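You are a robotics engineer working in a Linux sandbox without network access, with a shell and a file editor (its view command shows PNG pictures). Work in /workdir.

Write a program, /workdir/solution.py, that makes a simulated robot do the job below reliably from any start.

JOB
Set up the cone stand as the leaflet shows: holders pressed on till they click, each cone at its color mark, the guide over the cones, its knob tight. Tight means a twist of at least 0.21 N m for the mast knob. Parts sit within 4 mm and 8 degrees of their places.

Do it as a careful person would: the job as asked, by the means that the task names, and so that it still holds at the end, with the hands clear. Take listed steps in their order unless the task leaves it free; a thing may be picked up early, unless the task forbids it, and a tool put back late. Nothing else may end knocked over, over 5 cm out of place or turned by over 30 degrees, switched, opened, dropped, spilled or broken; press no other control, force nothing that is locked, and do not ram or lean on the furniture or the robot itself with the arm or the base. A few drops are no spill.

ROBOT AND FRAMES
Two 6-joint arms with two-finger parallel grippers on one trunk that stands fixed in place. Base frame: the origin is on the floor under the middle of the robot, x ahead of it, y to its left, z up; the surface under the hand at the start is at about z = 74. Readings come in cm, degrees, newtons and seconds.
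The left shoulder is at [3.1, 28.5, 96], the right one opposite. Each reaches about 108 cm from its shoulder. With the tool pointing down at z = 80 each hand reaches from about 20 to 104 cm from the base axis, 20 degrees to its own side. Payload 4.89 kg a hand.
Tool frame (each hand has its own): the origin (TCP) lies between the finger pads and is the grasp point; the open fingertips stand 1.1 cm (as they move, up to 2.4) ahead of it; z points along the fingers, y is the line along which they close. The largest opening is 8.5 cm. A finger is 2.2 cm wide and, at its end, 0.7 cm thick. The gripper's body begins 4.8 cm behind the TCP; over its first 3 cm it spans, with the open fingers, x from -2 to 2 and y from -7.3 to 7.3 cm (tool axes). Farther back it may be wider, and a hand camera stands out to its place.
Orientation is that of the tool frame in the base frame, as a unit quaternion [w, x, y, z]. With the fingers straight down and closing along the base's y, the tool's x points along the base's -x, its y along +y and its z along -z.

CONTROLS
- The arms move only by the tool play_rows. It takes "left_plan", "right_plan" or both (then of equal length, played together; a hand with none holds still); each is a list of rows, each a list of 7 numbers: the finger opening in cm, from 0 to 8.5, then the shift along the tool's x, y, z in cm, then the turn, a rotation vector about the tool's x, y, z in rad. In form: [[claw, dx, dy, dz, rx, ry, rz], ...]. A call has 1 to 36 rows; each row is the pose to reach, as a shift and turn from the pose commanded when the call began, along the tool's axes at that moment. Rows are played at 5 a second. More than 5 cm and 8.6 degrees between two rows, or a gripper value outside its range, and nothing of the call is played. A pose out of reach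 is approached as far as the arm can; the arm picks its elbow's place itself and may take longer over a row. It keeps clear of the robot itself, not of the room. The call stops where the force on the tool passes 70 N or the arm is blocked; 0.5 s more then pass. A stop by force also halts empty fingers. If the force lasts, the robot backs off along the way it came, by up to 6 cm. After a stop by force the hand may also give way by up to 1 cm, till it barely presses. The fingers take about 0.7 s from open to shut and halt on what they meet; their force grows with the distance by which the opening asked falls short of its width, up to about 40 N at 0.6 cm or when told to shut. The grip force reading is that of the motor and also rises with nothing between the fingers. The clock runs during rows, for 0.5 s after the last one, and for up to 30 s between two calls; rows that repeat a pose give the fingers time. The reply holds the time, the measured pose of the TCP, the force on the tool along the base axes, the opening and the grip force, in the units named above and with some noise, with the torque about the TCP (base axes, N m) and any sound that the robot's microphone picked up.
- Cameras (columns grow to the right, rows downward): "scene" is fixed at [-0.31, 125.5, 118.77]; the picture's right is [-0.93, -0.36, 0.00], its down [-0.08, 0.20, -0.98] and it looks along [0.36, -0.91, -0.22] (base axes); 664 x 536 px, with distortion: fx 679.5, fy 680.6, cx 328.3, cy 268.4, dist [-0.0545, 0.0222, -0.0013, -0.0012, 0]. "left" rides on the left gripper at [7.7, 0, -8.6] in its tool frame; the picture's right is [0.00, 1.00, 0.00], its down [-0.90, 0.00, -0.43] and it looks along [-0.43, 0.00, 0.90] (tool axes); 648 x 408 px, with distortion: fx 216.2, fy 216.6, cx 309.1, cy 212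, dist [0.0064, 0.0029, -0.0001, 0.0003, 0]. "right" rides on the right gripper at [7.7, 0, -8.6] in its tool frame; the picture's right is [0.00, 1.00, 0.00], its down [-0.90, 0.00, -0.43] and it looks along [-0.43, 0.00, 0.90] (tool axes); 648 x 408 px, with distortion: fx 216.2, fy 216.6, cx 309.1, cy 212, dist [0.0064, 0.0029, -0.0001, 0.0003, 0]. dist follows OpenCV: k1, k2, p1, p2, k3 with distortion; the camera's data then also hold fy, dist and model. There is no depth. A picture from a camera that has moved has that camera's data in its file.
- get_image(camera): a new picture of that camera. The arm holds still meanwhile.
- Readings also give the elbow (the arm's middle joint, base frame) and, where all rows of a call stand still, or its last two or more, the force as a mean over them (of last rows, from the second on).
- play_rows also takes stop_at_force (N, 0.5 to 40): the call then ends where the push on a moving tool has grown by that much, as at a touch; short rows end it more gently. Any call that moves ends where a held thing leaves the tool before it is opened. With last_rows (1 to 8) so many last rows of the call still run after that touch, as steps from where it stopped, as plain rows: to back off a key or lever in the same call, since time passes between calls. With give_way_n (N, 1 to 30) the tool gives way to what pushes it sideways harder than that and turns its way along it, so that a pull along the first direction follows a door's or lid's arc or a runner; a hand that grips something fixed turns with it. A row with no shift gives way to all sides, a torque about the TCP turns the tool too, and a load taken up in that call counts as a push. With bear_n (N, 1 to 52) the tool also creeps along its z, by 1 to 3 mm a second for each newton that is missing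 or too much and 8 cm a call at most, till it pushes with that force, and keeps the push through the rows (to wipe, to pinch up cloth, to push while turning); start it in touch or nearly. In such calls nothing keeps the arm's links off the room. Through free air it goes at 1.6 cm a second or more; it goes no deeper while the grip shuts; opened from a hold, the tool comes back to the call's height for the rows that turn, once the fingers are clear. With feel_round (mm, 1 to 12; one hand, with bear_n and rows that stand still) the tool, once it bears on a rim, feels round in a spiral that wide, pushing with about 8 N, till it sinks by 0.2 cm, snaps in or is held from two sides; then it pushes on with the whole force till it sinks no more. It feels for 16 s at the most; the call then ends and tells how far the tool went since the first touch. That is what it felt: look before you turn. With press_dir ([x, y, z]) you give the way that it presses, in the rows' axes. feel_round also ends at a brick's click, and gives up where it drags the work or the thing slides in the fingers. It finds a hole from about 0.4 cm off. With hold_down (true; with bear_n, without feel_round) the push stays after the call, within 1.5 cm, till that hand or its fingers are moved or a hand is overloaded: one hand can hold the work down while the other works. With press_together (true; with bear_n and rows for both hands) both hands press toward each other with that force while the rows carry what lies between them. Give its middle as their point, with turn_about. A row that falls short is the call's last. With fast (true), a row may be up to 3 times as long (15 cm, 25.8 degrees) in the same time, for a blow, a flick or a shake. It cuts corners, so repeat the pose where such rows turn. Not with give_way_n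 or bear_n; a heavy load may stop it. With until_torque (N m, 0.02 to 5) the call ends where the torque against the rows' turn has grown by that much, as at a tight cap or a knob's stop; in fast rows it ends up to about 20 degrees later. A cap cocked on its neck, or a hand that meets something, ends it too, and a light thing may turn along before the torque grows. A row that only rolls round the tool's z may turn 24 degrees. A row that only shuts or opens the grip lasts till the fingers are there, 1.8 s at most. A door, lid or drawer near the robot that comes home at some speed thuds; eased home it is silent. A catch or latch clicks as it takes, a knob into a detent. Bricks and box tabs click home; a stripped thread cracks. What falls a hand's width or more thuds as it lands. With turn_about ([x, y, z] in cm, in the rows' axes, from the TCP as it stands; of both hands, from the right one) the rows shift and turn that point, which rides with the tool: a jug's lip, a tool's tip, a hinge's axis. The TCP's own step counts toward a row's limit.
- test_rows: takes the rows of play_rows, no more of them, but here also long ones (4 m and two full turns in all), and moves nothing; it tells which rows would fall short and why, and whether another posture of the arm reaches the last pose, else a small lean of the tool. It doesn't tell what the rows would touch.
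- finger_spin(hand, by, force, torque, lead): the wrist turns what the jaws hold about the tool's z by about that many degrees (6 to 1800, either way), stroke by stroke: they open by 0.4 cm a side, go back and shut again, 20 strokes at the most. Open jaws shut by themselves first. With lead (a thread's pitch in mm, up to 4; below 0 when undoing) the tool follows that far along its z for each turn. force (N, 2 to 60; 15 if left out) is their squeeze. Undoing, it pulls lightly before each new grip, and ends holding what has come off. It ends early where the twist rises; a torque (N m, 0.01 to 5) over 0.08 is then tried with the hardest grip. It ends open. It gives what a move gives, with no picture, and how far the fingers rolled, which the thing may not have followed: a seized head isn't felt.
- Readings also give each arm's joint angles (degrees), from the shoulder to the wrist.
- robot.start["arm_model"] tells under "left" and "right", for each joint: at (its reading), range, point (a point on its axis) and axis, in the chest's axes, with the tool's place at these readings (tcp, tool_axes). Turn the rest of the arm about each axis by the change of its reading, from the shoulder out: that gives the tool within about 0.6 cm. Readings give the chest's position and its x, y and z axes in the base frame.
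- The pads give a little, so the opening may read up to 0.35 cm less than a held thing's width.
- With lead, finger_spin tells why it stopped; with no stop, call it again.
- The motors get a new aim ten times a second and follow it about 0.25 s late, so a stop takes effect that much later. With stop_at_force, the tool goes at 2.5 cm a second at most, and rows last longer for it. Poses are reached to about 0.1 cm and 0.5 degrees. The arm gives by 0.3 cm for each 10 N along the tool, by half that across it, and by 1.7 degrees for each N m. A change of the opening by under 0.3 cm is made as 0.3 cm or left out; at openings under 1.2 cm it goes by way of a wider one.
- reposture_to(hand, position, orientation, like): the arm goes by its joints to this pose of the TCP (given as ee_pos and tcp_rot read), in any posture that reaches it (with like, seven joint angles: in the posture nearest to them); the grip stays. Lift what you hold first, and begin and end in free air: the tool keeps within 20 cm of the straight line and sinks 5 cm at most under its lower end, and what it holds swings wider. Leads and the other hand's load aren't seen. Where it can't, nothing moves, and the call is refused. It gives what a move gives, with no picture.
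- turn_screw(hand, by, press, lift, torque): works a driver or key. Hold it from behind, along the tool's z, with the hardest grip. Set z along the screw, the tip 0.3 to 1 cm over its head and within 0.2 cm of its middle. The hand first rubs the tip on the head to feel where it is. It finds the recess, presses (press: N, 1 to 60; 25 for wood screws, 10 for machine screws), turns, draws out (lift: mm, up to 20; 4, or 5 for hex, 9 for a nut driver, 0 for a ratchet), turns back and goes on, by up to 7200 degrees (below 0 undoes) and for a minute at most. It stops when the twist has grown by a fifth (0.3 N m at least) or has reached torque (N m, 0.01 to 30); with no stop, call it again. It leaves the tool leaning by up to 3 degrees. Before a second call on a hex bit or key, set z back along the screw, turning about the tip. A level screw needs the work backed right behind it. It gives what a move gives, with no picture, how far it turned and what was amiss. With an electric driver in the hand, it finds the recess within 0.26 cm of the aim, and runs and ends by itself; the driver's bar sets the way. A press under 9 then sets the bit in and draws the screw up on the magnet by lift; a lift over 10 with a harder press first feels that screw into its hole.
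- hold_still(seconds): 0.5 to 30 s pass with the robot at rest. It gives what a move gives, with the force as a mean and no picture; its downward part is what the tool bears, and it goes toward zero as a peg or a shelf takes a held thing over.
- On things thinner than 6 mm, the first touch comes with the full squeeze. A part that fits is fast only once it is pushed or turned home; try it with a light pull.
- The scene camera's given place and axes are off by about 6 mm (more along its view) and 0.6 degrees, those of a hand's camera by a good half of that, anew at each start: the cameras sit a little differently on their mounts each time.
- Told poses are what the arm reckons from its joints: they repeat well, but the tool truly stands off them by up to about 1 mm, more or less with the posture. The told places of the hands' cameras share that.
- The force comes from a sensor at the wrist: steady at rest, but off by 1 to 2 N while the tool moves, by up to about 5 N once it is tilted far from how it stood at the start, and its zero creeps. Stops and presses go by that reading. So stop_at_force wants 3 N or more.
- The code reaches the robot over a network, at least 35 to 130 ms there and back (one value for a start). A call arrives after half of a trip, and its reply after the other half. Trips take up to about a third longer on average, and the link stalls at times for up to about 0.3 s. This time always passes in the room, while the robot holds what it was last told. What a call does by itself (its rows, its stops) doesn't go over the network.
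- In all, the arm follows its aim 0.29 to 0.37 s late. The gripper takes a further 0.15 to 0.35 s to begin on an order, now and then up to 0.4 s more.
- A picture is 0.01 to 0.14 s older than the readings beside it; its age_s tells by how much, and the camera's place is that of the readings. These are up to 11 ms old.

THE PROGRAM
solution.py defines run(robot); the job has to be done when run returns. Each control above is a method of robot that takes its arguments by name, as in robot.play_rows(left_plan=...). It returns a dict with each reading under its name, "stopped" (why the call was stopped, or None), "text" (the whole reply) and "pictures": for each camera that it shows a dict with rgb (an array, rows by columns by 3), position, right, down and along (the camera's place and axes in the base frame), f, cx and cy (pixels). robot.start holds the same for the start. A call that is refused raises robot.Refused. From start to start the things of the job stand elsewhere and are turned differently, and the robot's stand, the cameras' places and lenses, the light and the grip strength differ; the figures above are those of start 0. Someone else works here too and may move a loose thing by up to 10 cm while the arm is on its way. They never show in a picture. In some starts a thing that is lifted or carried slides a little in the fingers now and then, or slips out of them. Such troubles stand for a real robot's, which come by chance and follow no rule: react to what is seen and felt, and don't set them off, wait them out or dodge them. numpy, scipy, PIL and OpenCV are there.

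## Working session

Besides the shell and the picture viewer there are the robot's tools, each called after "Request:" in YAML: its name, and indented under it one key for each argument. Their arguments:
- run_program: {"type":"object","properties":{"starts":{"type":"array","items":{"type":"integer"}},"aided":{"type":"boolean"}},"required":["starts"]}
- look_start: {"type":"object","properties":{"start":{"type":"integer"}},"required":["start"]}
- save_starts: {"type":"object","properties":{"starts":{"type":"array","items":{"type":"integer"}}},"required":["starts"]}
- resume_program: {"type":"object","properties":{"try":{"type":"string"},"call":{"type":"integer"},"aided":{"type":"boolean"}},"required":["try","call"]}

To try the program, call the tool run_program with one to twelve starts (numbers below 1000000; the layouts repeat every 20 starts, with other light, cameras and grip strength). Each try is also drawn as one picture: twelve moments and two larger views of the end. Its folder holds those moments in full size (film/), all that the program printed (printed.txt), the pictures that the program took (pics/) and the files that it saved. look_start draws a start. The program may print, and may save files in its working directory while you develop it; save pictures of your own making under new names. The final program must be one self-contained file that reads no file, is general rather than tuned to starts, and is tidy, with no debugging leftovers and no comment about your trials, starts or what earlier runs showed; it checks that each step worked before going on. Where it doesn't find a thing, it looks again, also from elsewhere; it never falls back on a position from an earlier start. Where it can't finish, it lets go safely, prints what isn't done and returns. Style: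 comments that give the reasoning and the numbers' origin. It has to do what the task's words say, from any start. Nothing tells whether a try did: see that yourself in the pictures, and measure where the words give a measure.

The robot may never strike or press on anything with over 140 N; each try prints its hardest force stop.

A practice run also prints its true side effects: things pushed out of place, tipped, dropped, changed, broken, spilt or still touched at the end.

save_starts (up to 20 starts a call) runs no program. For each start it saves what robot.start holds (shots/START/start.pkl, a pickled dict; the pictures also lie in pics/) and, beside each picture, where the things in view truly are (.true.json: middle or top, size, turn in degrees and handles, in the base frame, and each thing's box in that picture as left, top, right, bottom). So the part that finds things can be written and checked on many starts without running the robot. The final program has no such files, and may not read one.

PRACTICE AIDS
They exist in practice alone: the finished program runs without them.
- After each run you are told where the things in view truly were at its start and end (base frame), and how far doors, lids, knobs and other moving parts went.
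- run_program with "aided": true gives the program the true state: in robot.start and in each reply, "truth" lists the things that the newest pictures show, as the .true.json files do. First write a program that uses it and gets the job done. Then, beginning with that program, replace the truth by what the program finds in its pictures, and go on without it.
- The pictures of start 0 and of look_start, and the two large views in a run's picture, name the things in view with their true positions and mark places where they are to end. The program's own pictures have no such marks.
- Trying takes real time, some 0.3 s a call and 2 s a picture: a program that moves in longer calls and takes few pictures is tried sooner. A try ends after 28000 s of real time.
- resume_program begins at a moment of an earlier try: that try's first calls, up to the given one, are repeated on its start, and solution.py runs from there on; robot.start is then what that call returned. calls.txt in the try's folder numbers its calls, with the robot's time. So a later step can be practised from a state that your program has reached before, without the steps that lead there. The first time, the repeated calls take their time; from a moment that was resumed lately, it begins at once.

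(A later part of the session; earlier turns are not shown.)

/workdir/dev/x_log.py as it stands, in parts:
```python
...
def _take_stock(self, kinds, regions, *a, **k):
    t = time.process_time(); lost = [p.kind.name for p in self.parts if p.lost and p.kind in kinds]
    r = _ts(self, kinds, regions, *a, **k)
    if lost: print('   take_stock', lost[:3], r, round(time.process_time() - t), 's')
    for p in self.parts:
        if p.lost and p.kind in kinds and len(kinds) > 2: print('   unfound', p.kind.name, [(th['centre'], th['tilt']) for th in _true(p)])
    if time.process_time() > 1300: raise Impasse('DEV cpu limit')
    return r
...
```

Request:
run_program:
  starts: [52,53,54,55,56,57,58,59,60,61,62,63]
  aided: true

```text
start 52: the program ran to its end; ended at 912 s after 536 calls; force stops 0; side effects: none; picture: runs/042_start52/film.png
truly, at the start (base frame, cm): cone stand base middle [63.1, 11.0, 78.7], turned -90.0 degrees; thread cone middle [63.8, 43.6, 80.6], turned -33.0 degrees; thread cone middle [49.8, 33.5, 80.6], turned -30.0 degrees; thread cone middle [61.6, 32.8, 80.6], turned 54.0 degrees; thread cone middle [52.2, 51.6, 80.6], turned -80.0 degrees; lower mast middle [67.0, -11.0, 81.9], turned -90.0 degrees; mast rod middle [67.0, -19.0, 82.7], turned -90.0 degrees; thread guide middle [47.5, 11.0, 77.0], turned -90.0 degrees; cone holder middle [43.1, -19.8, 77.1], turned -161.0 degrees; cone holder middle [48.5, -30.5, 77.1], turned 76.0 degrees; cone holder middle [58.8, -13.3, 77.1], turned 153.0 degrees; cone holder middle [62.2, -28.0, 77.1], turned 93.0 degrees; mast knob middle [43.8, -6.5, 75.8], turned -133.0 degrees; cone stand board middle [56.5, 11.0, 75.6], turned -90.0 degrees; cone stand leaflet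 middle [89.8, 1.7, 87.3], turned -85.0 degrees
truly, at the end (base frame, cm): cone stand base middle [63.0, 11.0, 78.7], turned -90.0 degrees; thread cone middle [61.2, 22.1, 82.7], turned -77.0 degrees; thread cone middle [61.3, 14.7, 82.7], turned -75.0 degrees; thread cone middle [61.3, 7.2, 82.7], turned 24.0 degrees; thread cone middle [61.2, -0.3, 82.7], turned -80.0 degrees; lower mast middle [67.5, 11.0, 83.5], turned -90.0 degrees; mast rod middle [67.1, 10.9, 95.3], turned -90.0 degrees; thread guide middle [64.0, 10.9, 100.7], turned -91.0 degrees; cone holder middle [61.2, 14.7, 78.7], turned -116.0 degrees; cone holder middle [61.3, -0.3, 78.7], turned 103.0 degrees; cone holder middle [61.2, 22.2, 78.7], turned 123.0 degrees; cone holder middle [61.2, 7.2, 78.7], turned 123.0 degrees; mast knob middle [66.7, 10.9, 102.8], turned -148.0 degrees
pecks 0 0 0 0 0 0 0 0 0 0 1 0 1 2 3 4 0 
The stand is set up. cpu 104

start 53: the program ran to its end; ended at 859 s after 520 calls; force stops 0; side effects: none; picture: runs/042_start53/film.png
truly, at the start (base frame, cm): cone stand base middle [72.7, 9.7, 78.7], turned -90.0 degrees; thread cone middle [70.2, 45.4, 80.6], turned -176.0 degrees; thread cone middle [56.9, 36.5, 80.6], turned -92.0 degrees; thread cone middle [69.0, 32.6, 80.6], turned -170.0 degrees; thread cone middle [59.7, 46.4, 80.6], turned -24.0 degrees; lower mast middle [76.8, -12.3, 81.9], turned -90.0 degrees; mast rod middle [76.9, -20.3, 82.7], turned -90.0 degrees; thread guide middle [57.2, 9.6, 77.0], turned -90.0 degrees; cone holder middle [52.6, -14.2, 77.1], turned -64.0 degrees; cone holder middle [54.4, -27.6, 77.1], turned 57.0 degrees; cone holder middle [64.9, -12.6, 77.1], turned -96.0 degrees;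 cone holder middle [69.7, -30.0, 77.1], turned 103.0 degrees; mast knob middle [58.8, -8.9, 75.8], turned 90.0 degrees; cone stand board middle [66.2, 9.6, 75.6], turned -90.0 degrees; cone stand leaflet middle [99.8, 16.3, 87.3], turned -81.0 degrees
truly, at the end (base frame, cm): cone stand base middle [72.7, 9.6, 78.7], turned -90.0 degrees; thread cone middle [70.8, 20.8, 82.7], turned 139.0 degrees; thread cone middle [70.9, 13.3, 82.7], turned -136.0 degrees; thread cone middle [71.0, 5.9, 82.7], turned 156.0 degrees; thread cone middle [71.0, -1.7, 82.7], turned -23.0 degrees; lower mast middle [77.1, 9.7, 83.5], turned -90.0 degrees; mast rod middle [76.7, 9.6, 95.3], turned -90.0 degrees; thread guide middle [73.6, 9.6, 100.7], turned -90.0 degrees; cone holder middle [70.9, 13.4, 78.7], turned -99.0 degrees; cone holder middle [70.9, -1.6, 78.7], turned 12.0 degrees; cone holder middle [70.8, 20.9, 78.7], turned -97.0 degrees; cone holder middle [70.9, 5.9, 78.7], turned 76.0 degrees; mast knob middle [76.4, 9.6, 102.8], turned 76.0 degrees
pecks 0 0 0 0 0 0 0 0 0 0 0 0 
The stand is set up. cpu 101

start 54: the program ran to its end; ended at 940 s after 545 calls; force stops 0; side effects: none; picture: runs/042_start54/film.png
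truly, at the start (base frame, cm): cone stand base middle [62.8, -6.4, 78.7], turned -90.0 degrees; thread cone middle [63.8, 27.6, 80.6], turned 15.0 degrees; thread cone middle [43.6, 21.7, 80.6], turned 28.0 degrees; thread cone middle [59.2, 16.5, 80.6], turned -170.0 degrees; thread cone middle [54.4, 25.6, 80.6], turned -68.0 degrees; lower mast middle [66.9, -28.4, 81.9], turned -90.0 degrees; mast rod middle [66.9, -36.4, 82.7], turned -90.0 degrees; thread guide middle [47.3, -6.5, 77.0], turned -90.0 degrees; cone holder middle [42.0, -33.4, 77.1], turned 97.0 degrees; cone holder middle [43.3, -44.6, 77.1], turned -32.0 degrees; cone holder middle [53.5, -35.4, 77.1], turned 118.0 degrees; cone holder middle [62.7, -43.9, 77.1], turned -35.0 degrees; mast knob middle [41.8, -26.4, 75.8], turned 174.0 degrees; cone stand board middle [56.3, -6.5, 75.6], turned -90.0 degrees
truly, at the end (base frame, cm): cone stand base middle [62.8, -6.4, 78.7], turned -90.0 degrees; thread cone middle [60.9, 4.8, 82.7], turned -30.0 degrees; thread cone middle [61.1, -2.7, 82.7], turned -17.0 degrees; thread cone middle [61.0, -10.1, 82.7], turned -125.0 degrees; thread cone middle [61.0, -17.7, 82.7], turned -72.0 degrees; lower mast middle [67.2, -6.4, 83.5], turned -90.0 degrees; mast rod middle [66.8, -6.4, 95.3], turned -90.0 degrees; thread guide middle [63.7, -6.4, 100.7], turned -91.0 degrees; cone holder middle [61.0, -2.7, 78.7], turned 129.0 degrees; cone holder middle [61.1, -17.7, 78.7], turned -64.0 degrees; cone holder middle [60.9, 4.8, 78.7], turned 110.0 degrees; cone holder middle [61.0, -10.2, 78.7], turned -79.0 degrees; mast knob middle [66.5, -6.4, 102.8], turned 158.0 degrees
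pecks 0 0 0 0 0 0 0 0 0 0 0 0 
rod: stopped in row 4 (right hand): the held thing left the tool. | The stand is set up. cpu 118

start 55: the program ran to its end; ended at 974 s after 562 calls; force stops 0; side effects: none; picture: runs/042_start55/film.png
truly, at the start (base frame, cm): cone stand base middle [78.0, 6.0, 78.7], turned -90.0 degrees; thread cone middle [77.6, 46.5, 80.6], turned 52.0 degrees; thread cone middle [60.7, 30.4, 80.6], turned -168.0 degrees; thread cone middle [72.9, 28.1, 80.6], turned -176.0 degrees; thread cone middle [65.1, 46.9, 80.6], turned 71.0 degrees; lower mast middle [82.0, -16.0, 81.9], turned -90.0 degrees; mast rod middle [82.0, -24.0, 82.7], turned -90.0 degrees; thread guide middle [62.5, 6.0, 77.0], turned -90.0 degrees; cone holder middle [66.4, -20.8, 77.1], turned 72.0 degrees; cone holder middle [59.2, -34.8, 77.1], turned -101.0 degrees; cone holder middle [75.2, -21.6, 77.1], turned -152.0 degrees; cone holder middle [75.6, -31.5, 77.1], turned -50.0 degrees; mast knob middle [69.4, -13.0, 75.8], turned -19.0 degrees; cone stand board middle [71.5, 6.0, 75.6], turned -90.0 degrees
truly, at the end (base frame, cm): cone stand base middle [78.0, 6.0, 78.7], turned -90.0 degrees; thread cone middle [76.3, 17.3, 82.7], turned 22.0 degrees; thread cone middle [76.3, 9.7, 82.7], turned -123.0 degrees; thread cone middle [76.2, 2.3, 82.7], turned 136.0 degrees; thread cone middle [76.3, -5.2, 82.7], turned 72.0 degrees; lower mast middle [82.5, 6.0, 83.5], turned -90.0 degrees; mast rod middle [82.1, 6.0, 95.3], turned -90.0 degrees; thread guide middle [79.0, 5.9, 100.7], turned -90.0 degrees; cone holder middle [76.2, 9.8, 78.7], turned 42.0 degrees; cone holder middle [76.2, -5.2, 78.7], turned -77.0 degrees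; cone holder middle [76.3, 17.3, 78.7], turned -115.0 degrees; cone holder middle [76.2, 2.3, 78.7], turned -4.0 degrees; mast knob middle [81.7, 5.9, 102.8], turned -48.0 degrees
pecks 0 0 0 0 0 0 0 0 0 0 0 0 
cone: stopped in row 3 (left hand): the held thing left the tool. | The stand is set up. cpu 114

start 56: the program ran to its end; ended at 922 s after 530 calls; force stops 0; side effects: none; picture: runs/042_start56/film.png
truly, at the start (base frame, cm): cone stand base middle [77.1, 3.4, 78.7], turned -87.0 degrees; thread cone middle [70.8, 38.1, 80.6], turned 158.0 degrees; thread cone middle [65.5, 29.3, 80.6], turned -102.0 degrees; thread cone middle [80.4, 27.1, 80.6], turned 98.0 degrees; thread cone middle [66.2, 47.4, 80.6], turned -42.0 degrees; lower mast middle [82.0, -16.0, 81.9], turned -90.0 degrees; mast rod middle [82.0, -24.0, 82.7], turned -90.0 degrees; thread guide middle [62.5, 6.0, 77.0], turned -90.0 degrees; cone holder middle [54.0, -23.1, 76.8], turned -81.0 degrees; cone holder middle [61.4, -31.6, 77.1], turned 128.0 degrees; cone holder middle [72.9, -16.6, 77.1], turned -9.0 degrees; cone holder middle [69.8, -32.1, 77.1], turned 123.0 degrees; mast knob middle [62.5, -11.8, 75.8], turned -145.0 degrees; cone stand board middle [71.5, 6.0, 75.6], turned -90.0 degrees
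truly, at the end (base frame, cm): cone stand base middle [77.2, 3.4, 78.7], turned -87.0 degrees; thread cone middle [74.8, 14.5, 82.7], turned 115.0 degrees; thread cone middle [75.2, 6.9, 82.7], turned -145.0 degrees; thread cone middle [75.5, -0.5, 82.7], turned 55.0 degrees; thread cone middle [75.9, -7.9, 82.7], turned -39.0 degrees; lower mast middle [81.6, 3.6, 83.5], turned -87.0 degrees; mast rod middle [81.2, 3.6, 95.3], turned -87.0 degrees; thread guide middle [78.1, 3.4, 100.7], turned -88.0 degrees; cone holder middle [75.2, 7.1, 78.7], turned -106.0 degrees; cone holder middle [75.9, -7.9, 78.7], turned 101.0 degrees; cone holder middle [74.8, 14.5, 78.7], turned -5.0 degrees; cone holder middle [75.5, -0.4, 78.7], turned 110.0 degrees; mast knob middle [80.9, 3.5, 102.8], turned -157.0 degrees
pecks 0 0 0 0 0 0 0 0 0 0 0 0 
The stand is set up. cpu 226

start 57: the program ran to its end; ended at 865 s after 516 calls; force stops 0; side effects: none; picture: runs/042_start57/film.png
truly, at the start (base frame, cm): cone stand base middle [68.4, 11.0, 78.7], turned -90.0 degrees; thread cone middle [70.4, 48.8, 80.6], turned 25.0 degrees; thread cone middle [50.9, 34.7, 80.6], turned -105.0 degrees; thread cone middle [69.6, 37.9, 80.6], turned -59.0 degrees; thread cone middle [54.3, 48.0, 80.6], turned -76.0 degrees; lower mast middle [72.5, -11.0, 81.9], turned -90.0 degrees; mast rod middle [72.5, -19.0, 82.7], turned -90.0 degrees; thread guide middle [52.8, 10.9, 77.0], turned -90.0 degrees; cone holder middle [48.9, -15.3, 77.1], turned -11.0 degrees; cone holder middle [47.4, -30.2, 77.1], turned 177.0 degrees; cone holder middle [62.6, -12.8, 77.1], turned -167.0 degrees; cone holder middle [64.4, -29.5, 77.1], turned 178.0 degrees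; mast knob middle [54.4, -7.6, 75.8], turned 90.0 degrees; cone stand board middle [61.8, 11.0, 75.6], turned -90.0 degrees
truly, at the end (base frame, cm): cone stand base middle [68.4, 11.0, 78.7], turned -90.0 degrees; thread cone middle [66.4, 22.3, 82.7], turned -20.0 degrees; thread cone middle [66.6, 14.8, 82.7], turned -76.0 degrees; thread cone middle [66.7, 7.3, 82.7], turned -28.0 degrees; thread cone middle [66.6, -0.3, 82.7], turned -75.0 degrees; lower mast middle [72.8, 11.0, 83.5], turned -90.0 degrees; mast rod middle [72.4, 11.0, 95.3], turned -90.0 degrees; thread guide middle [69.3, 11.0, 100.7], turned -91.0 degrees; cone holder middle [66.6, 14.7, 78.7], turned -52.0 degrees; cone holder middle [66.6, -0.2, 78.7], turned 149.0 degrees; cone holder middle [66.5, 22.2, 78.7], turned -168.0 degrees; cone holder middle [66.6, 7.3, 78.7], turned 149.0 degrees; mast knob middle [72.1, 11.0, 102.8], turned 76.0 degrees
pecks 0 0 0 0 0 0 0 0 0 0 0 0 
The stand is set up. cpu 100

start 58: the program ran to its end; ended at 1013 s after 599 calls; force stops 0; side effects: none; picture: runs/042_start58/film.png
truly, at the start (base frame, cm): cone stand base middle [78.1, 11.0, 78.7], turned -90.0 degrees; thread cone middle [78.9, 47.2, 80.6], turned -134.0 degrees; thread cone middle [56.9, 39.7, 80.6], turned -168.0 degrees; thread cone middle [68.7, 32.0, 80.6], turned 94.0 degrees; thread cone middle [66.5, 46.0, 80.6], turned 79.0 degrees; lower mast middle [82.0, -11.0, 81.9], turned -90.0 degrees; mast rod middle [82.0, -19.0, 82.7], turned -90.0 degrees; thread guide middle [62.5, 11.0, 77.0], turned -90.0 degrees; cone holder middle [63.0, -19.0, 77.1], turned 9.0 degrees; cone holder middle [57.2, -27.2, 77.1], turned -128.0 degrees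; cone holder middle [73.7, -13.5, 77.1], turned -154.0 degrees; cone holder middle [69.7, -27.9, 77.1], turned 20.0 degrees; mast knob middle [54.8, -8.1, 75.5], turned -18.0 degrees; cone stand board middle [71.5, 11.0, 75.6], turned -90.0 degrees
truly, at the end (base frame, cm): cone stand base middle [78.0, 11.0, 78.7], turned -90.0 degrees; thread cone middle [76.2, 22.3, 82.7], turned -179.0 degrees; thread cone middle [76.3, 14.7, 82.7], turned -131.0 degrees; thread cone middle [76.2, 7.2, 82.7], turned 64.0 degrees; thread cone middle [76.3, -0.3, 82.7], turned 79.0 degrees; lower mast middle [82.5, 11.0, 83.5], turned -90.0 degrees; mast rod middle [82.1, 11.0, 95.3], turned -90.0 degrees; thread guide middle [78.9, 11.0, 100.7], turned -91.0 degrees; cone holder middle [76.2, 14.7, 78.7], turned 22.0 degrees; cone holder middle [76.3, -0.3, 78.7], turned -93.0 degrees; cone holder middle [76.2, 22.2, 78.7], turned -124.0 degrees; cone holder middle [76.3, 7.2, 78.7], turned 50.0 degrees; mast knob middle [81.7, 11.0, 102.8], turned -25.0 degrees
pecks 0 0 0 0 0 0 0 0 0 0 0 0 
holder: it was gone when the hand got there. | holder: stopped in row 8 (right hand): the held thing left the tool. | The stand is set up. cpu 210

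start 59: the program ran to its end; ended at 854 s after 517 calls; force stops 0; side effects: none; picture: runs/042_start59/film.png
truly, at the start (base frame, cm): cone stand base middle [77.6, -0.4, 78.7], turned -90.0 degrees; thread cone middle [76.9, 39.7, 80.6], turned 163.0 degrees; thread cone middle [61.9, 17.8, 80.6], turned -149.0 degrees; thread cone middle [76.8, 20.4, 80.6], turned -17.0 degrees; thread cone middle [68.8, 29.6, 80.6], turned -4.0 degrees; lower mast middle [81.6, -22.4, 81.9], turned -90.0 degrees; mast rod middle [81.6, -30.4, 82.7], turned -90.0 degrees; thread guide middle [62.1, -0.4, 77.0], turned -90.0 degrees; cone holder middle [58.0, -25.8, 77.1], turned -31.0 degrees; cone holder middle [65.1, -41.5, 77.1], turned -151.0 degrees; cone holder middle [70.6, -27.4, 77.1], turned 90.0 degrees; cone holder middle [78.1, -37.6, 77.1], turned 161.0 degrees; mast knob middle [69.0, -20.8, 75.8], turned 42.0 degrees; cone stand board middle [71.1, -0.4, 75.6], turned -90.0 degrees
truly, at the end (base frame, cm): cone stand base middle [77.6, -0.4, 78.7], turned -90.0 degrees; thread cone middle [75.9, 10.9, 82.7], turned -150.0 degrees; thread cone middle [75.7, 3.3, 82.7], turned -104.0 degrees; thread cone middle [75.9, -4.1, 82.7], turned 32.0 degrees; thread cone middle [75.7, -11.7, 82.7], turned -4.0 degrees; thread guide middle [78.5, -0.4, 100.7], turned -91.0 degrees; cone holder middle [75.8, 3.4, 78.7], turned -54.0 degrees; cone holder middle [75.8, -11.6, 78.7], turned -180.0 degrees; cone holder middle [75.8, 10.9, 78.7], turned 90.0 degrees; cone holder middle [75.8, -4.1, 78.7], turned 175.0 degrees
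pecks 0 0 0 0 0 0 0 0 0 0 0 0 
The stand is set up. cpu 106

start 60: the program ran to its end; ended at 861 s after 515 calls; force stops 0; side effects: none; picture: runs/042_start60/film.png
truly, at the start (base frame, cm): cone stand base middle [62.6, 6.7, 78.7], turned -90.0 degrees; thread cone middle [59.7, 44.8, 80.6], turned 145.0 degrees; thread cone middle [50.7, 28.5, 80.6], turned 177.0 degrees; thread cone middle [60.8, 30.3, 80.6], turned 144.0 degrees; thread cone middle [47.8, 43.5, 80.6], turned 114.0 degrees; lower mast middle [66.7, -15.3, 81.9], turned -90.0 degrees; mast rod middle [66.8, -23.3, 82.7], turned -90.0 degrees; thread guide middle [47.0, 6.6, 77.0], turned -90.0 degrees; cone holder middle [46.5, -26.8, 77.1], turned 90.0 degrees; cone holder middle [42.8, -34.9, 77.1], turned 17.0 degrees; cone holder middle [56.5, -16.0, 77.1], turned 45.0 degrees; cone holder middle [59.7, -30.9, 77.1], turned 136.0 degrees; mast knob middle [48.7, -11.9, 75.8], turned 90.0 degrees; cone stand board middle [56.0, 6.6, 75.6], turned -90.0 degrees; cone stand leaflet middle [86.6, 5.5, 87.3], turned -85.0 degrees
truly, at the end (base frame, cm): cone stand base middle [62.6, 6.7, 78.7], turned -90.0 degrees; thread cone middle [60.6, 18.0, 82.7], turned 101.0 degrees; thread cone middle [60.8, 10.5, 82.7], turned 132.0 degrees; thread cone middle [60.8, 3.0, 82.7], turned 100.0 degrees; thread cone middle [60.8, -4.6, 82.7], turned 115.0 degrees; lower mast middle [67.0, 6.7, 83.5], turned -90.0 degrees; mast rod middle [66.6, 6.8, 95.3], turned -89.0 degrees; thread guide middle [63.5, 6.8, 100.7], turned -90.0 degrees; cone holder middle [60.7, 10.5, 78.7], turned 41.0 degrees; cone holder middle [60.8, -4.5, 78.7], turned -13.0 degrees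; cone holder middle [60.6, 17.9, 78.7], turned 45.0 degrees; cone holder middle [60.8, 2.9, 78.8], turned 108.0 degrees; mast knob middle [66.3, 6.7, 102.8], turned 78.0 degrees
pecks 0 0 0 0 0 0 0 0 0 0 0 0 
The stand is set up. cpu 103

start 61: the program ran to its end; ended at 897 s after 526 calls; force stops 0; side effects: none; picture: runs/042_start61/film.png
truly, at the start (base frame, cm): cone stand base middle [62.9, 1.9, 78.7], turned -90.0 degrees; thread cone middle [60.2, 36.8, 80.6], turned 167.0 degrees; thread cone middle [41.6, 25.7, 80.6], turned 29.0 degrees; thread cone middle [62.2, 24.1, 80.6], turned 98.0 degrees; thread cone middle [47.8, 38.5, 80.6], turned 151.0 degrees; lower mast middle [66.7, -20.2, 81.9], turned -90.0 degrees; mast rod middle [66.6, -28.2, 82.7], turned -90.0 degrees; thread guide middle [47.3, 2.0, 77.0], turned -90.0 degrees; cone holder middle [42.0, -26.4, 77.1], turned -31.0 degrees; cone holder middle [41.4, -35.0, 77.1], turned -106.0 degrees; cone holder middle [54.1, -29.0, 77.1], turned -93.0 degrees; cone holder middle [61.9, -41.1, 76.9], turned -57.0 degrees; mast knob middle [41.9, -19.7, 75.8], turned -33.0 degrees; cone stand board middle [56.3, 1.9, 75.6], turned -90.0 degrees; cone stand leaflet middle [87.7, 7.7, 87.3], turned -101.0 degrees
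truly, at the end (base frame, cm): cone stand base middle [62.9, 1.9, 78.7], turned -90.0 degrees; thread cone middle [61.1, 13.0, 82.7], turned -163.0 degrees; thread cone middle [61.2, 5.7, 82.7], turned 74.0 degrees; thread cone middle [61.1, -1.9, 82.7], turned 143.0 degrees; thread cone middle [61.0, -9.3, 82.7], turned 147.0 degrees; lower mast middle [67.3, 1.8, 83.5], turned -90.0 degrees; mast rod middle [66.9, 1.8, 95.3], turned -90.0 degrees; thread guide middle [63.8, 1.9, 100.7], turned -91.0 degrees; cone holder middle [61.1, 5.6, 78.7], turned -50.0 degrees; cone holder middle [61.0, -1.9, 78.7], turned -123.0 degrees; cone holder middle [61.2, 13.1, 78.7], turned -93.0 degrees; cone holder middle [60.9, -9.3, 78.7], turned -1.0 degrees; mast knob middle [66.6, 1.8, 102.8], turned -51.0 degrees
pecks 0 0 0 0 0 0 0 0 0 0 0 0 
The stand is set up. cpu 224

start 62: the program ran to its end; ended at 887 s after 532 calls; force stops 0; side effects: none; picture: runs/042_start62/film.png
truly, at the start (base frame, cm): cone stand base middle [72.9, 13.0, 78.7], turned -89.0 degrees; thread cone middle [72.2, 43.7, 80.6], turned -43.0 degrees; thread cone middle [58.7, 33.1, 80.6], turned -48.0 degrees; thread cone middle [70.2, 34.6, 80.6], turned 17.0 degrees; thread cone middle [59.9, 51.8, 80.6], turned -132.0 degrees; lower mast middle [77.2, -8.9, 81.9], turned -89.0 degrees; mast rod middle [77.3, -16.9, 82.7], turned -89.0 degrees; thread guide middle [57.4, 12.7, 77.0], turned -89.0 degrees; cone holder middle [57.7, -19.5, 77.1], turned -154.0 degrees; cone holder middle [52.6, -28.7, 77.1], turned -128.0 degrees; cone holder middle [68.7, -11.7, 77.1], turned 49.0 degrees; cone holder middle [71.2, -25.0, 77.1], turned -154.0 degrees;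 mast knob middle [58.8, -8.2, 75.8], turned -177.0 degrees; cone stand board middle [66.4, 12.9, 75.6], turned -89.0 degrees
truly, at the end (base frame, cm): cone stand base middle [72.9, 13.0, 78.7], turned -89.0 degrees; thread cone middle [70.9, 24.2, 82.7], turned -73.0 degrees; thread cone middle [71.0, 16.8, 82.7], turned -91.0 degrees; thread cone middle [71.2, 9.2, 82.7], turned 46.0 degrees; thread cone middle [71.3, 1.7, 82.7], turned -138.0 degrees; lower mast middle [77.3, 13.0, 83.5], turned -89.0 degrees; mast rod middle [76.9, 13.1, 95.3], turned -89.0 degrees; thread guide middle [73.8, 13.0, 100.7], turned -89.0 degrees; cone holder middle [71.0, 16.7, 78.7], turned 166.0 degrees; cone holder middle [71.2, 1.7, 78.7], turned -159.0 degrees; cone holder middle [70.9, 24.2, 78.7], turned 66.0 degrees; cone holder middle [71.1, 9.2, 78.7], turned 176.0 degrees; mast knob middle [76.6, 13.1, 102.8], turned 167.0 degrees
pecks 0 0 0 0 0 0 0 0 0 0 0 0 
The stand is set up. cpu 107

start 63: the program ran to its end; ended at 972 s after 561 calls; force stops 0; side effects: none; picture: runs/042_start63/film.png
truly, at the start (base frame, cm): cone stand base middle [67.8, -2.4, 78.7], turned -90.0 degrees; thread cone middle [65.2, 37.8, 80.6], turned -118.0 degrees; thread cone middle [48.3, 20.9, 80.6], turned -25.0 degrees; thread cone middle [66.1, 22.6, 80.6], turned -7.0 degrees; thread cone middle [53.7, 34.1, 80.6], turned 58.0 degrees; lower mast middle [71.9, -24.4, 81.9], turned -90.0 degrees; mast rod middle [72.0, -32.4, 82.7], turned -90.0 degrees; thread guide middle [52.3, -2.5, 77.0], turned -90.0 degrees; cone holder middle [45.5, -27.7, 77.1], turned -64.0 degrees; cone holder middle [46.1, -42.7, 77.1], turned 74.0 degrees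; cone holder middle [59.7, -27.3, 77.1], turned 14.0 degrees; cone holder middle [58.3, -40.4, 77.1], turned 14.0 degrees; mast knob middle [47.3, -19.1, 75.8], turned -160.0 degrees; cone stand board middle [61.3, -2.5, 75.6], turned -90.0 degrees; cone stand leaflet middle [94.4, -0.6, 87.3], turned -97.0 degrees
truly, at the end (base frame, cm): cone stand base middle [67.8, -2.4, 78.7], turned -90.0 degrees; thread cone middle [66.1, 8.8, 82.7], turned -168.0 degrees; thread cone middle [65.9, 1.4, 82.7], turned -70.0 degrees; thread cone middle [66.0, -6.2, 82.7], turned -52.0 degrees; thread cone middle [66.1, -13.7, 82.7], turned 58.0 degrees; lower mast middle [72.3, -2.4, 83.5], turned -90.0 degrees; mast rod middle [71.9, -2.4, 95.3], turned -90.0 degrees; thread guide middle [68.7, -2.4, 100.7], turned -90.0 degrees; cone holder middle [66.0, 1.3, 78.7], turned -95.0 degrees; cone holder middle [66.0, -13.6, 78.7], turned 44.0 degrees; cone holder middle [65.9, 8.8, 78.7], turned 14.0 degrees; cone holder middle [66.0, -6.1, 78.7], turned -16.0 degrees; mast knob middle [71.5, -2.4, 102.8], turned -158.0 degrees
pecks 0 0 0 0 0 0 0 0 0 0 0 0 
cone: stopped in row 5 (left hand): the held thing left the tool. | The stand is set up. cpu 111
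```

```bash
cd /workdir/dev; cat build.sh; cat p1_geom.py; sed -n 135,290p p2_models.py
```

```text
#!/bin/sh
cd /workdir/dev; cat p1_geom.py p2_models.py p3_vision.py p4_hand.py p5_scene.py p6_job.py "$@" > ../solution.py; python3 -m pyflakes ../solution.py 2>/dev/null | head; python3 -m py_compile ../solution.py
import itertools
from contextlib import suppress
from dataclasses import dataclass, replace
from functools import cached_property, lru_cache

import cv2
import numpy as np
from scipy.ndimage import gaussian_filter1d, minimum_filter
from scipy.spatial.transform import Rotation

# ---------------------------------------------------------------- geometry (cm, degrees)

X, Y, Z = np.eye(3)


def unit(v):
    return v / np.maximum(np.linalg.norm(v, axis=-1, keepdims=True), 1e-9)


def turn(axis, degrees):
    return Rotation.from_rotvec(unit(np.asarray(axis, float)) * np.radians(degrees)).as_matrix()


def rotvec(R):
    return Rotation.from_matrix(R).as_rotvec()


def swing(a, b):
    """The shortest turn that takes direction a to direction b."""
    return turn(np.cross(a, b), angle(a, b))


def angle(a, b):
    return np.degrees(np.arccos(np.clip(unit(a) @ unit(b), -1, 1)))


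def wrap(degrees, period=360.0):
    return (degrees + period / 2) % period - period / 2


def flat(v):
    """Length of a vector as seen from above."""
    return np.linalg.norm(np.asarray(v)[..., :2], axis=-1)


class Pose:
    """A place p and axes R. pose @ pose chains two, pose @ points moves points."""

    def __init__(self, p=(0, 0, 0), R=np.eye(3)):
        self.p, self.R = np.array(p, float), np.array(R, float)

    def __matmul__(self, other):
        if isinstance(other, Pose):
            return Pose(self.p + self.R @ other.p, self.R @ other.R)
        return np.asarray(other, float) @ self.R.T + self.p

    def inv(self):
        return Pose(-self.R.T @ self.p, self.R.T)

    def shifted(self, d):
        return Pose(self.p + d, self.R)

    def nudged(self, twist):
        return Pose(self.p + twist[:3], Rotation.from_rotvec(twist[3:]).as_matrix() @ self.R)

    @property
    def yaw(self):
        return np.degrees(np.arctan2(self.R[1, 0] - self.R[0, 1], self.R[0, 0] + self.R[1, 1]))

    @property
    def up(self):
        return self.R[:, 2]

    @property
    def tilt(self):
        return angle(self.up, Z)



def square(side, x=0.0, y=0.0):
    return rectangle(x - side / 2, x + side / 2, y - side / 2, y + side / 2)


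# The sizes of the kit, measured in calibrated close-ups of the hand cameras (good to about 0.03 cm).
PIN_Y = (11.25, 3.75, -3.75, -11.25)   # marks 1 to 4; the base's origin lies in the middle of this row
PLATE_TOP, PIN_TOP = 1.6, 7.6
SOCKET_X, SOCKET_TOP = 6.4, 4.6
MARK_X = -4.0
HOLDER_TOP, FLANGE_TOP = 4.5, 0.5
CONE_TOP = 11.4
MAST_TOP, MAST_BORE = 14.0, 3.0
COLLAR_TOP, ROD_SHOULDER, ROD_TOP = 12.15, 14.25, 15.55
HUB_TOP, BAR_TOP = 2.2, 1.2
GUIDE_REST = 1.0                       # the guide lies on blocks this high
KNOB_TOP = 1.83
STAND_TOP = 29.0                       # when it is complete
BOARD_HALF, BOARD_THICK = np.array([16.0, 42.0]), 0.9


def board_shape():
    """The board that the kit is laid out on: a dark mat in a pale rim, 0.6 cm wide. Its origin is on top."""
    s, (x, y) = Shape(1.5), BOARD_HALF
    s.solid(rectangle(-x, x, -y, y), -BOARD_THICK, 0)
    s.outline(rectangle(0.6 - x, x - 0.6, 0.6 - y, y - 0.6), 0, DARK)
    return s


def leaflet_shape():
    """An A3 sheet on its prop. Its origin is the middle of its lower edge."""
    s = Shape(1.0)
    s.solid(rectangle(0, 15, -21, 21), 0, 29.7)
    s.line((0, -21, 0), (0, 21, 0), -Z)
    for side in (1, -1):
        s.line((0, 21 * side, 0), (0, 21 * side, 29.7), Y * side, BRIGHT)
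    return s


def base_shape():
    s = Shape(0.5)
    s.solid([(-4.9, -15.2), (4.0, -15.2), (8.4, -3.8), (8.4, 3.8), (4.0, 15.2), (-4.9, 15.2)], 0, PLATE_TOP)
    s.line((-4.95, -13.5, PLATE_TOP - 0.15), (-4.95, 13.5, PLATE_TOP - 0.15), -X)
    s.line((8.4, -3.2, PLATE_TOP), (8.4, 3.2, PLATE_TOP), X)
    for side in (1, -1):
        s.line((-3, 15.38 * side, PLATE_TOP), (2.6, 15.38 * side, PLATE_TOP), Y * side)
        s.line((4.63, 13.73 * side, PLATE_TOP), (8.03, 4.73 * side, PLATE_TOP), unit(np.array([9.0, 3.4 * side, 0])))
    s.spacing = 0.3
    s.prism(square(3.2, SOCKET_X), PLATE_TOP, SOCKET_TOP, uprights=EITHER)
    s.outline(square(1.86, SOCKET_X), SOCKET_TOP, DARK)
    for y in PIN_Y:
        z = PLATE_TOP + 0.05   # the marks are labels; their front edges blend with that of the plate
        s.line((MARK_X + 0.7, y - 2, z), (MARK_X + 0.7, y + 2, z), X)
        for side in (1, -1):
            s.line((MARK_X - 0.7, y + 2 * side, z), (MARK_X + 0.7, y + 2 * side, z), Y * side)
        s.barrel(0.3, PLATE_TOP, 0.3, PIN_TOP - 0.7, at=(0, y))
    return s


def holder_shape(standing=True):
    """While it stands, the flange's side is as dark as the mat; else it is as bright as its top."""
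    s = Shape(0.25)
    s.off_foot = holder_shape(False) if standing else s
    s.barrel(2.4, 0, 2.4, FLANGE_TOP, None)
    s.barrel(1.72, FLANGE_TOP, 1.38, HOLDER_TOP - 0.3)
    s.barrel(1.38, HOLDER_TOP - 0.3, 1.15, HOLDER_TOP, None)
    s.circle(1.15, HOLDER_TOP)
    s.circle(0.3, HOLDER_TOP, DARK)
    if standing:
        s.circle(2.42, FLANGE_TOP, BRIGHT)
    else:
        s.circle(2.39, 0)
        s.circle(0.38, 0, DARK)
    return s


def cone_shape():
    s = Shape(0.3)
    s.barrel(2.25, 0, 2.2, 1.1, None)
    s.barrel(2.9, 1.1, 2.05, 9.8)
    s.barrel(1.25, 9.8, 1.15, CONE_TOP, None)
    s.circle(2.82, 1.25)
    s.circle(1.16, CONE_TOP)
    s.circle(0.81, CONE_TOP, DARK)
    s.circle(1.28, 10.5)
    return s


def mast_shape():
    s = Shape(0.3)
    s.prism(square(1.78), 0, MAST_TOP, foot=EITHER, uprights=EITHER)
    s.outline(square(1.22), MAST_TOP, DARK)
    return s


def rod_shape():
    s = Shape(0.25)
    s.prism(square(2.6), COLLAR_TOP - 0.2, COLLAR_TOP, foot=EITHER)
    s.prism(square(1.18), 0, ROD_SHOULDER, foot=EITHER, uprights=EITHER)
    s.barrel(0.28, ROD_SHOULDER, 0.28, ROD_TOP)
    return s


def guide_shape():
    """A hub, an arm and a bar with four eyes, all flush at the foot."""
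    s = Shape(0.3)
    s.prism(square(2.78), 0, HUB_TOP, uprights=EITHER)
    s.outline(square(2.7), 0)   # drawn in a little, so that it shows only when the guide lies on its back
    s.solid(rectangle(-SOCKET_X, -1.39, -0.7, 0.7), 0, BAR_TOP)
    for z in (0, HUB_TOP):
        s.outline(square(1.25), z, DARK)
    for side, z in itertools.product((1, -1), (0, BAR_TOP)):
        s.line((0.8 - SOCKET_X, 0.66 * side, z), (-1.4, 0.66 * side, z), Y * side)
    s.spacing = 0.5
    s.prism(rectangle(-SOCKET_X - 0.8, -SOCKET_X + 0.8, -12.8, 12.8), 0, BAR_TOP, BRIGHT, BRIGHT)
    for y, z in itertools.product(PIN_Y, (0, BAR_TOP)):
        s.circle(0.33, z, DARK, (-SOCKET_X, y))
    return s


def knob_shape():
    s = Shape(0.2)
    s.barrel(1.44, 0, 1.48, KNOB_TOP - 0.3, DARK)
    s.barrel(1.48, KNOB_TOP - 0.3, 1.2, KNOB_TOP, None)
    s.circle(1.42, 0.08, DARK)
    s.circle(1.2, KNOB_TOP)
    return s


def block_shape(z0, z1, *outlines):
    s = Shape()
    for corners in outlines:
        s.solid(corners, z0, z1)
    return s


def fingertip(opening):
    """How far the fingertips stand ahead of the TCP: they swing on 5.7 cm links, from 1.1 (open) to 2.4."""
    return 2.4 - 5.715 + np.sqrt(5.715 ** 2 - (opening / 2 - 0.6) ** 2)


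@lru_cache(8)
def gripper_shape(opening):
    """Solids for what the hand hides from its own camera; on the large side, as edges close to it mislead."""
    s, tip, w = Shape(), fingertip(opening), opening / 2
    for side in (1, -1):
        s.solid(rectangle(-1.2, 1.2, *sorted((side * (w - 0.12), side * (w + 1.0)))), tip - 3.9, tip + 0.1)
        s.solid(rectangle(-0.9, 0.9, *sorted((side * (w + 0.5), side * (w + 1.7)))), tip - 4.0, tip - 1.8)
        s.solid(rectangle(-1.5, 1.5, *sorted((side * (w + 0.3), side * (w + 3.4)))), -9.0, tip - 4.0)
        s.solid(rectangle(-2.1, 2.1, *sorted((side * (w + 0.1), side * (w + 1.8)))), -9.0, tip - 3.7)
    s.solid(rectangle(-2.1, 2.1, -w - 0.5, w + 0.5), -9.0, -5.3)
    s.solid(rectangle(-3.2, 3.2, -4.0, 4.0), -12.0, -6.3)
    return s
```

```bash
cd /workdir/dev; sed -n 120,340p p3_vision.py; cat p[1-6]_*.py | grep -v "# DEV" | awk '{l=length($0); if(l>120)a++; if(l>130)b++; if(l>140)c++} END{print NR,a,b,c}'; python3 -m pyflakes --version; python3 -m black --version
```

```text
            a = 2 * np.pi * k / DIRECTIONS
            slope = du * float(np.cos(a)) + dv * float(np.sin(a))
            either = np.sqrt((slope ** 2).mean(2))
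            for matters, strength in enumerate((either, -slope.mean(2))):
                clarity = np.clip((strength / level - 0.012) / 0.06, 0, 1) * (either > 0.92 * steepest)
                maps[matters, k] = 255 * cv2.GaussianBlur(cv2.dilate(clarity, np.ones((3, 3))), (0, 0), 0.8)
        return maps

    def votes(self, shape, pose, shifts, sight):
        """For each shift of the pose the sum of clarity along the shape's edges, and how many points that sums."""
        edges = self.edges(shape, pose)
        edges = edges[np.linspace(0, len(edges) - 1, min(len(edges), 80)).astype(int)]
        normal = self.trace(edges)[2] * np.where(edges[:, 9:10] == DARK, -1, 1)
        direction = np.round(np.arctan2(normal[:, 1], normal[:, 0]) / (2 * np.pi) * DIRECTIONS).astype(int) % DIRECTIONS
        points = edges[:, :3] + shifts[:, None]
        v, u = self.pixels(points)
        seen = sight[v, u] > np.linalg.norm(points - self.camera.p, axis=2) - 0.3
        return (seen * self.edge_maps[(edges[:, 9] != EITHER).astype(int), direction, v, u]).sum(1) / 255, seen.sum(1)

    @cached_property
    def segments(self):
        """The rays (base axes) to both ends of each straight edge of 15 px or more, found in red and in blue."""
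        detector, ends = cv2.createLineSegmentDetector(cv2.LSD_REFINE_STD, 0.8, 0.6, 1.0), [np.zeros((0, 2, 2))]
        for channel in (0, 2):
            found = detector.detect(np.uint8(255 * np.sqrt(self.rgb[..., channel] / 255)))[0]
            ends += [] if found is None else [found.reshape(-1, 2, 2)]
        ends = np.vstack(ends)
        u, v = ends.mean(1).astype(int).T
        ends = ends[(np.linalg.norm(ends[:, 1] - ends[:, 0], axis=1) > 15) & self.beyond_hand[v, u]]
        return self.rays(ends).reshape(-1, 2, 3) if len(ends) else np.zeros((0, 2, 3))

    def clarity(self, points, directions):
        """How clear an edge is seen at the points along the directions (0 to 1), or 0.3 where the hand is in the way."""
        du, dv = np.moveaxis(self.project(points + 0.01 * directions) - self.project(points), -1, 0)
        normal = np.round(np.arctan2(du, -dv) / (2 * np.pi) * DIRECTIONS).astype(int) % DIRECTIONS
        v, u = self.pixels(points)
        return np.where(self.beyond_hand[v, u], self.edge_maps[0, normal, v, u] / 255, 0.3)

    def gradient(self, points, normal):
        """Pixels along the normal for each cm that the points move (base axes)."""
        uv = self.project(points)
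        return np.stack([((self.project(points + 0.01 * a) - uv) * normal).sum(1) for a in (X, Y, Z)], 1) / 0.01


class Belief:
    """What is known of a pose before looking.

    sigma is in cm and degrees, along and about the given axes; the shifts are those of pivot, a point of the part.
    """

    def __init__(self, pose, sigma, axes=np.eye(3), pivot=(0, 0, 0)):
        self.pose = pose
        at_pivot = np.eye(6)
        at_pivot[:3, 3:] = np.cross(np.eye(3), pose.R @ pivot).T
        scaled = at_pivot.T @ np.kron(np.eye(2), axes) / np.r_[sigma[:3], np.radians(sigma[3:])]
        self.information = scaled @ scaled.T

    def pull(self, pose):
        return self.information @ np.r_[self.pose.p - pose.p, rotvec(self.pose.R @ pose.R.T)]


EDGE_NOISE = 0.6   # px; more than one edge point's scatter, since neighbours share their errors


def edge_rows(view, shape, pose, reach, screens):
    """One weighted linear equation for each edge found: by the part's twist, by the camera's, and the misfit."""
    edges, normal, offset, weight = view.match(shape, pose, reach, screens)
    points = edges[:, :3]
    g = view.gradient(points, normal)
    w = np.sqrt(weight / (1 + (offset / (0.3 * reach)) ** 2) ** 2) / (EDGE_NOISE * max(1, reach / 2))
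    by_part = np.hstack([g, np.cross(points - pose.p, g)])
    by_camera = -np.hstack([g @ view.told.R, np.cross(points - view.camera.p, g) @ view.told.R])
    return by_part * w[:, None], by_camera * w[:, None], offset * w


def fit(shape, belief, views, screens=(), reaches=REACHES, start=None):
    """Moves a shape till its edges lie on those in the pictures (Gauss-Newton, with a narrowing search)."""
    pose = start or belief.pose
    for reach in reaches:
        H, b = belief.information.copy(), belief.pull(pose)
        for view in views:
            J, _, misfit = edge_rows(view, shape, pose, reach, screens)
            H, b = H + J.T @ J, b + J.T @ misfit
        pose = pose.nudged(np.linalg.solve(H, b))
    return pose


def support(shape, pose, views, screens=()):
    """For each visible edge point how well the pictures bear it out to within a pixel, from 0 to 1."""
    hits = []
    for view in views:
        slack = np.hypot(0.9, 0.06 * view.focal[0] / np.linalg.norm(view.camera.p - pose.p))   # and 0.06 cm of the shape
        _, _, offset, weight = view.match(shape, pose, 2 * slack, screens)
        hits.append(np.minimum(2 * weight, 1) * np.exp(-(offset / slack) ** 2))
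    return np.concatenate(hits)


def agreement(shape, pose, views, screens=()):
    """The share of the visible edge points that the pictures bear out, lowered where there are few."""
    hits = support(shape, pose, views, screens)
    return hits.sum() / max(len(hits), ENOUGH)


def tally(shape, pose, shifts, views, sights):
    """For each shift of the pose the mean clarity along the shape's edges, lowered where little of it shows."""
    sums, counts = zip(*(view.votes(shape, pose, shifts, sight) for view, sight in zip(views, sights)))
    return sum(sums) / np.maximum(sum(counts), 30 * len(views))


def search(shape, ways, middle, half, views, screens=(), settle=None):
    """Yields, likeliest first, poses of a shape that rests in one of the ways (poses) within half (x, y) of middle.

    settle(way, places) may give the height that it takes at each place, or nan where it wouldn't stay.
    """
    top = middle + Z * max((way @ shape.hull)[:, 2].max() for way in ways)
    step = 3 * min(np.linalg.norm(view.camera.p - top) / view.focal[0] for view in views)   # edge_maps forgives 2 px
    n = 16   # which edges face a camera is worked out once for a tile of n by n places
    nx, ny = np.ceil(2 * np.array(half) / (step * n)).astype(int)
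    cells = np.moveaxis(np.mgrid[:nx * n, :ny * n, :1], 0, -1).reshape(nx, n, ny, n, 3).swapaxes(1, 2).reshape(-1, n * n, 3)
    tiles, found = middle + step * (cells - cells.mean((0, 1))), []
    sights = [view.sight(screens) for view in views]
    for way in ways:
        if settle:
            tiles[..., 2] = settle(way, tiles)
        for places in tiles:
            places = places[~np.isnan(places[:, 2])]
            if len(places):
                typical = np.median(places, 0)
                scores = tally(shape, way.shifted(typical), places - typical, views, sights)
                found += [(scores[k], way, places[k]) for k in np.argsort(-scores)[:12]]
    told = []
    for _, way, place in sorted(found, key=lambda item: -item[0])[:600]:
        pose = way.shifted(place)
        if all(flat(pose.p - other.p) > 1.2 or angle(pose.up, other.up) > 40 for other in told):
            told.append(pose)
            yield pose


def straight_edges(views, unexplained):
    """Yields both ends of straight edges in space, longest and clearest first, where unexplained(points) holds.

    Each edge of one picture is cut with the plane of each edge of another; the rest of the pictures tell which pairs are real.
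    """
    found = []
    for a, b in itertools.permutations(views, 2):
        planes = unit(np.cross(b.segments[:, 0], b.segments[:, 1]))
        depth = planes @ (b.camera.p - a.camera.p) / (a.segments @ planes.T + 1e-9)
        i, j = np.nonzero(((depth > 8) & (depth < 60)).all(1))
        ends = a.camera.p + depth[i, :, j][..., None] * a.segments[i]
        along = np.einsum("nek,nk->ne", unit(ends - b.camera.p) - b.segments[j, :1], b.segments[j, 1] - b.segments[j, 0])
        along /= np.sum((b.segments[j, 1] - b.segments[j, 0]) ** 2, 1)[:, None]
        overlap = np.ptp(np.clip(along, 0, 1), axis=1) / np.maximum(np.ptp(along, axis=1), 1e-6)
        crossing = np.linalg.norm(np.cross(unit(np.cross(a.segments[i, 0], a.segments[i, 1])), planes[j]), axis=1)
        length = np.linalg.norm(ends[:, 1] - ends[:, 0], axis=1)
        found.append(ends[(overlap > 0.5) & (crossing > 0.12) & (length > 3) & (length < 27)])
    ends = np.vstack(found)
    span = ends[:, 1:] - ends[:, :1]
    points = ends[:, :1] + np.linspace(0.05, 0.95, 10)[:, None] * span
    new = unexplained(points.reshape(-1, 3)).reshape(-1, 10).mean(1)
    clarity = np.sort([view.clarity(points, span).mean(1) + 0.1 for view in views], 0)[-3:].prod(0) ** (2 / 3)
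    merit = (new > 0.6) * new * clarity * np.sqrt(np.minimum(np.linalg.norm(span[:, 0], axis=1), 12))
    while merit.any():
        first, last = ends[merit.argmax()]
        yield first, last
        merit[(np.linalg.norm(np.cross(ends - first, unit(last - first)), axis=2) < 0.7).all(1)] = 0


def search_along(shape, spines, edges, views, screens):
    """Yields, likeliest first, poses that lay one of the shape's spines (long edges, by their ends) on an edge in space."""
    found, sights = [], [view.sight(screens) for view in views]
    for first, last in edges:
        poses, direction = [], unit(last - first)
        for (a, b), sense, roll in itertools.product(np.array(spines, float), (1, -1), range(0, 360, 30)):
            R = turn(direction, roll) @ swing(sense * (b - a), direction)
            slack = abs(np.linalg.norm(b - a) - np.linalg.norm(last - first)) / 2 + 1
            pose, shifts = Pose((first + last - R @ (a + b)) / 2, R), np.outer(np.arange(-slack, slack, 0.3), direction)
            scores = tally(shape, pose, shifts, views, sights)
            poses.append((scores.max(), pose.shifted(shifts[scores.argmax()])))
        found += sorted(poses, key=lambda item: -item[0])[:3]
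    return (pose for _, pose in sorted(found, key=lambda item: -item[0]))


def calibrate(views, things):
    """Finds the error of a hand camera's mount from parts that it saw under several rolls and tilts.

    things is a list of (shape, belief); the parts' poses are refined along with the mount.
    """
    # At first the parts may show further off than a fit reaches. So the last one is searched for in each
    # picture alone, where it seems shifted by the error of its own place less that of the camera's.
    (shape, belief), rows, shifts = things[-1], [0.3 * np.eye(5)], [np.zeros(5)]
    for view in views:
        ray = belief.pose.p - view.told.p
        rows.append(np.c_[np.eye(2), (np.outer(ray / ray[2], Z) - np.eye(3))[:2] @ view.told.R])
        shifts.append((next(search(shape, [Pose(R=belief.pose.R)], belief.pose.p, (3, 3), [view])).p - belief.pose.p)[:2])
    guess = np.linalg.lstsq(np.vstack(rows), np.concatenate(shifts), rcond=None)[0]
    mount, poses = Pose(guess[2:]), [belief.pose.shifted((*guess[:2], 0)) for _, belief in things]
    as_told = Belief(Pose(), (0.5, 0.5, 0.5, 0.5, 0.5, 0.5))   # the mount is off by some mm and tenths of a degree
    for reach in (12, 10, 8, 8, 6, 4, 3, 2, 2, 1.5, 1.5):
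        H, b = np.zeros((6 + 6 * len(things),) * 2), np.zeros(6 + 6 * len(things))
        H[:6, :6], b[:6] = as_told.information, as_told.pull(mount)
        for k, (shape, belief) in enumerate(things):
            own = np.arange(6 * k + 6, 6 * k + 12)
            H[np.ix_(own, own)], b[own] = belief.information, belief.pull(poses[k])
            both = np.r_[:6, own]
            for view in views:
                view.camera = view.told @ mount
                by_part, by_camera, misfit = edge_rows(view, shape, poses[k], reach, ())
                J = np.hstack([by_camera, by_part])
                H[np.ix_(both, both)] += J.T @ J
                b[both] += J.T @ misfit
        step = np.linalg.solve(H, b).reshape(-1, 6)
        mount = mount.nudged(step[0])
        poses = [pose.nudged(twist) for pose, twist in zip(poses, step[1:])]
    for view in views:
        view.camera = view.told @ mount
    return mount, poses
1984 66 17 6
python3.13: No module named pyflakes
python3.13: No module named black
```

```bash
cd /workdir/dev; sed -i 's/> 1300: raise/> 2200: raise/' x_log.py; ./build.sh x_log.py x_drop.py
```

```text
(no output)
```

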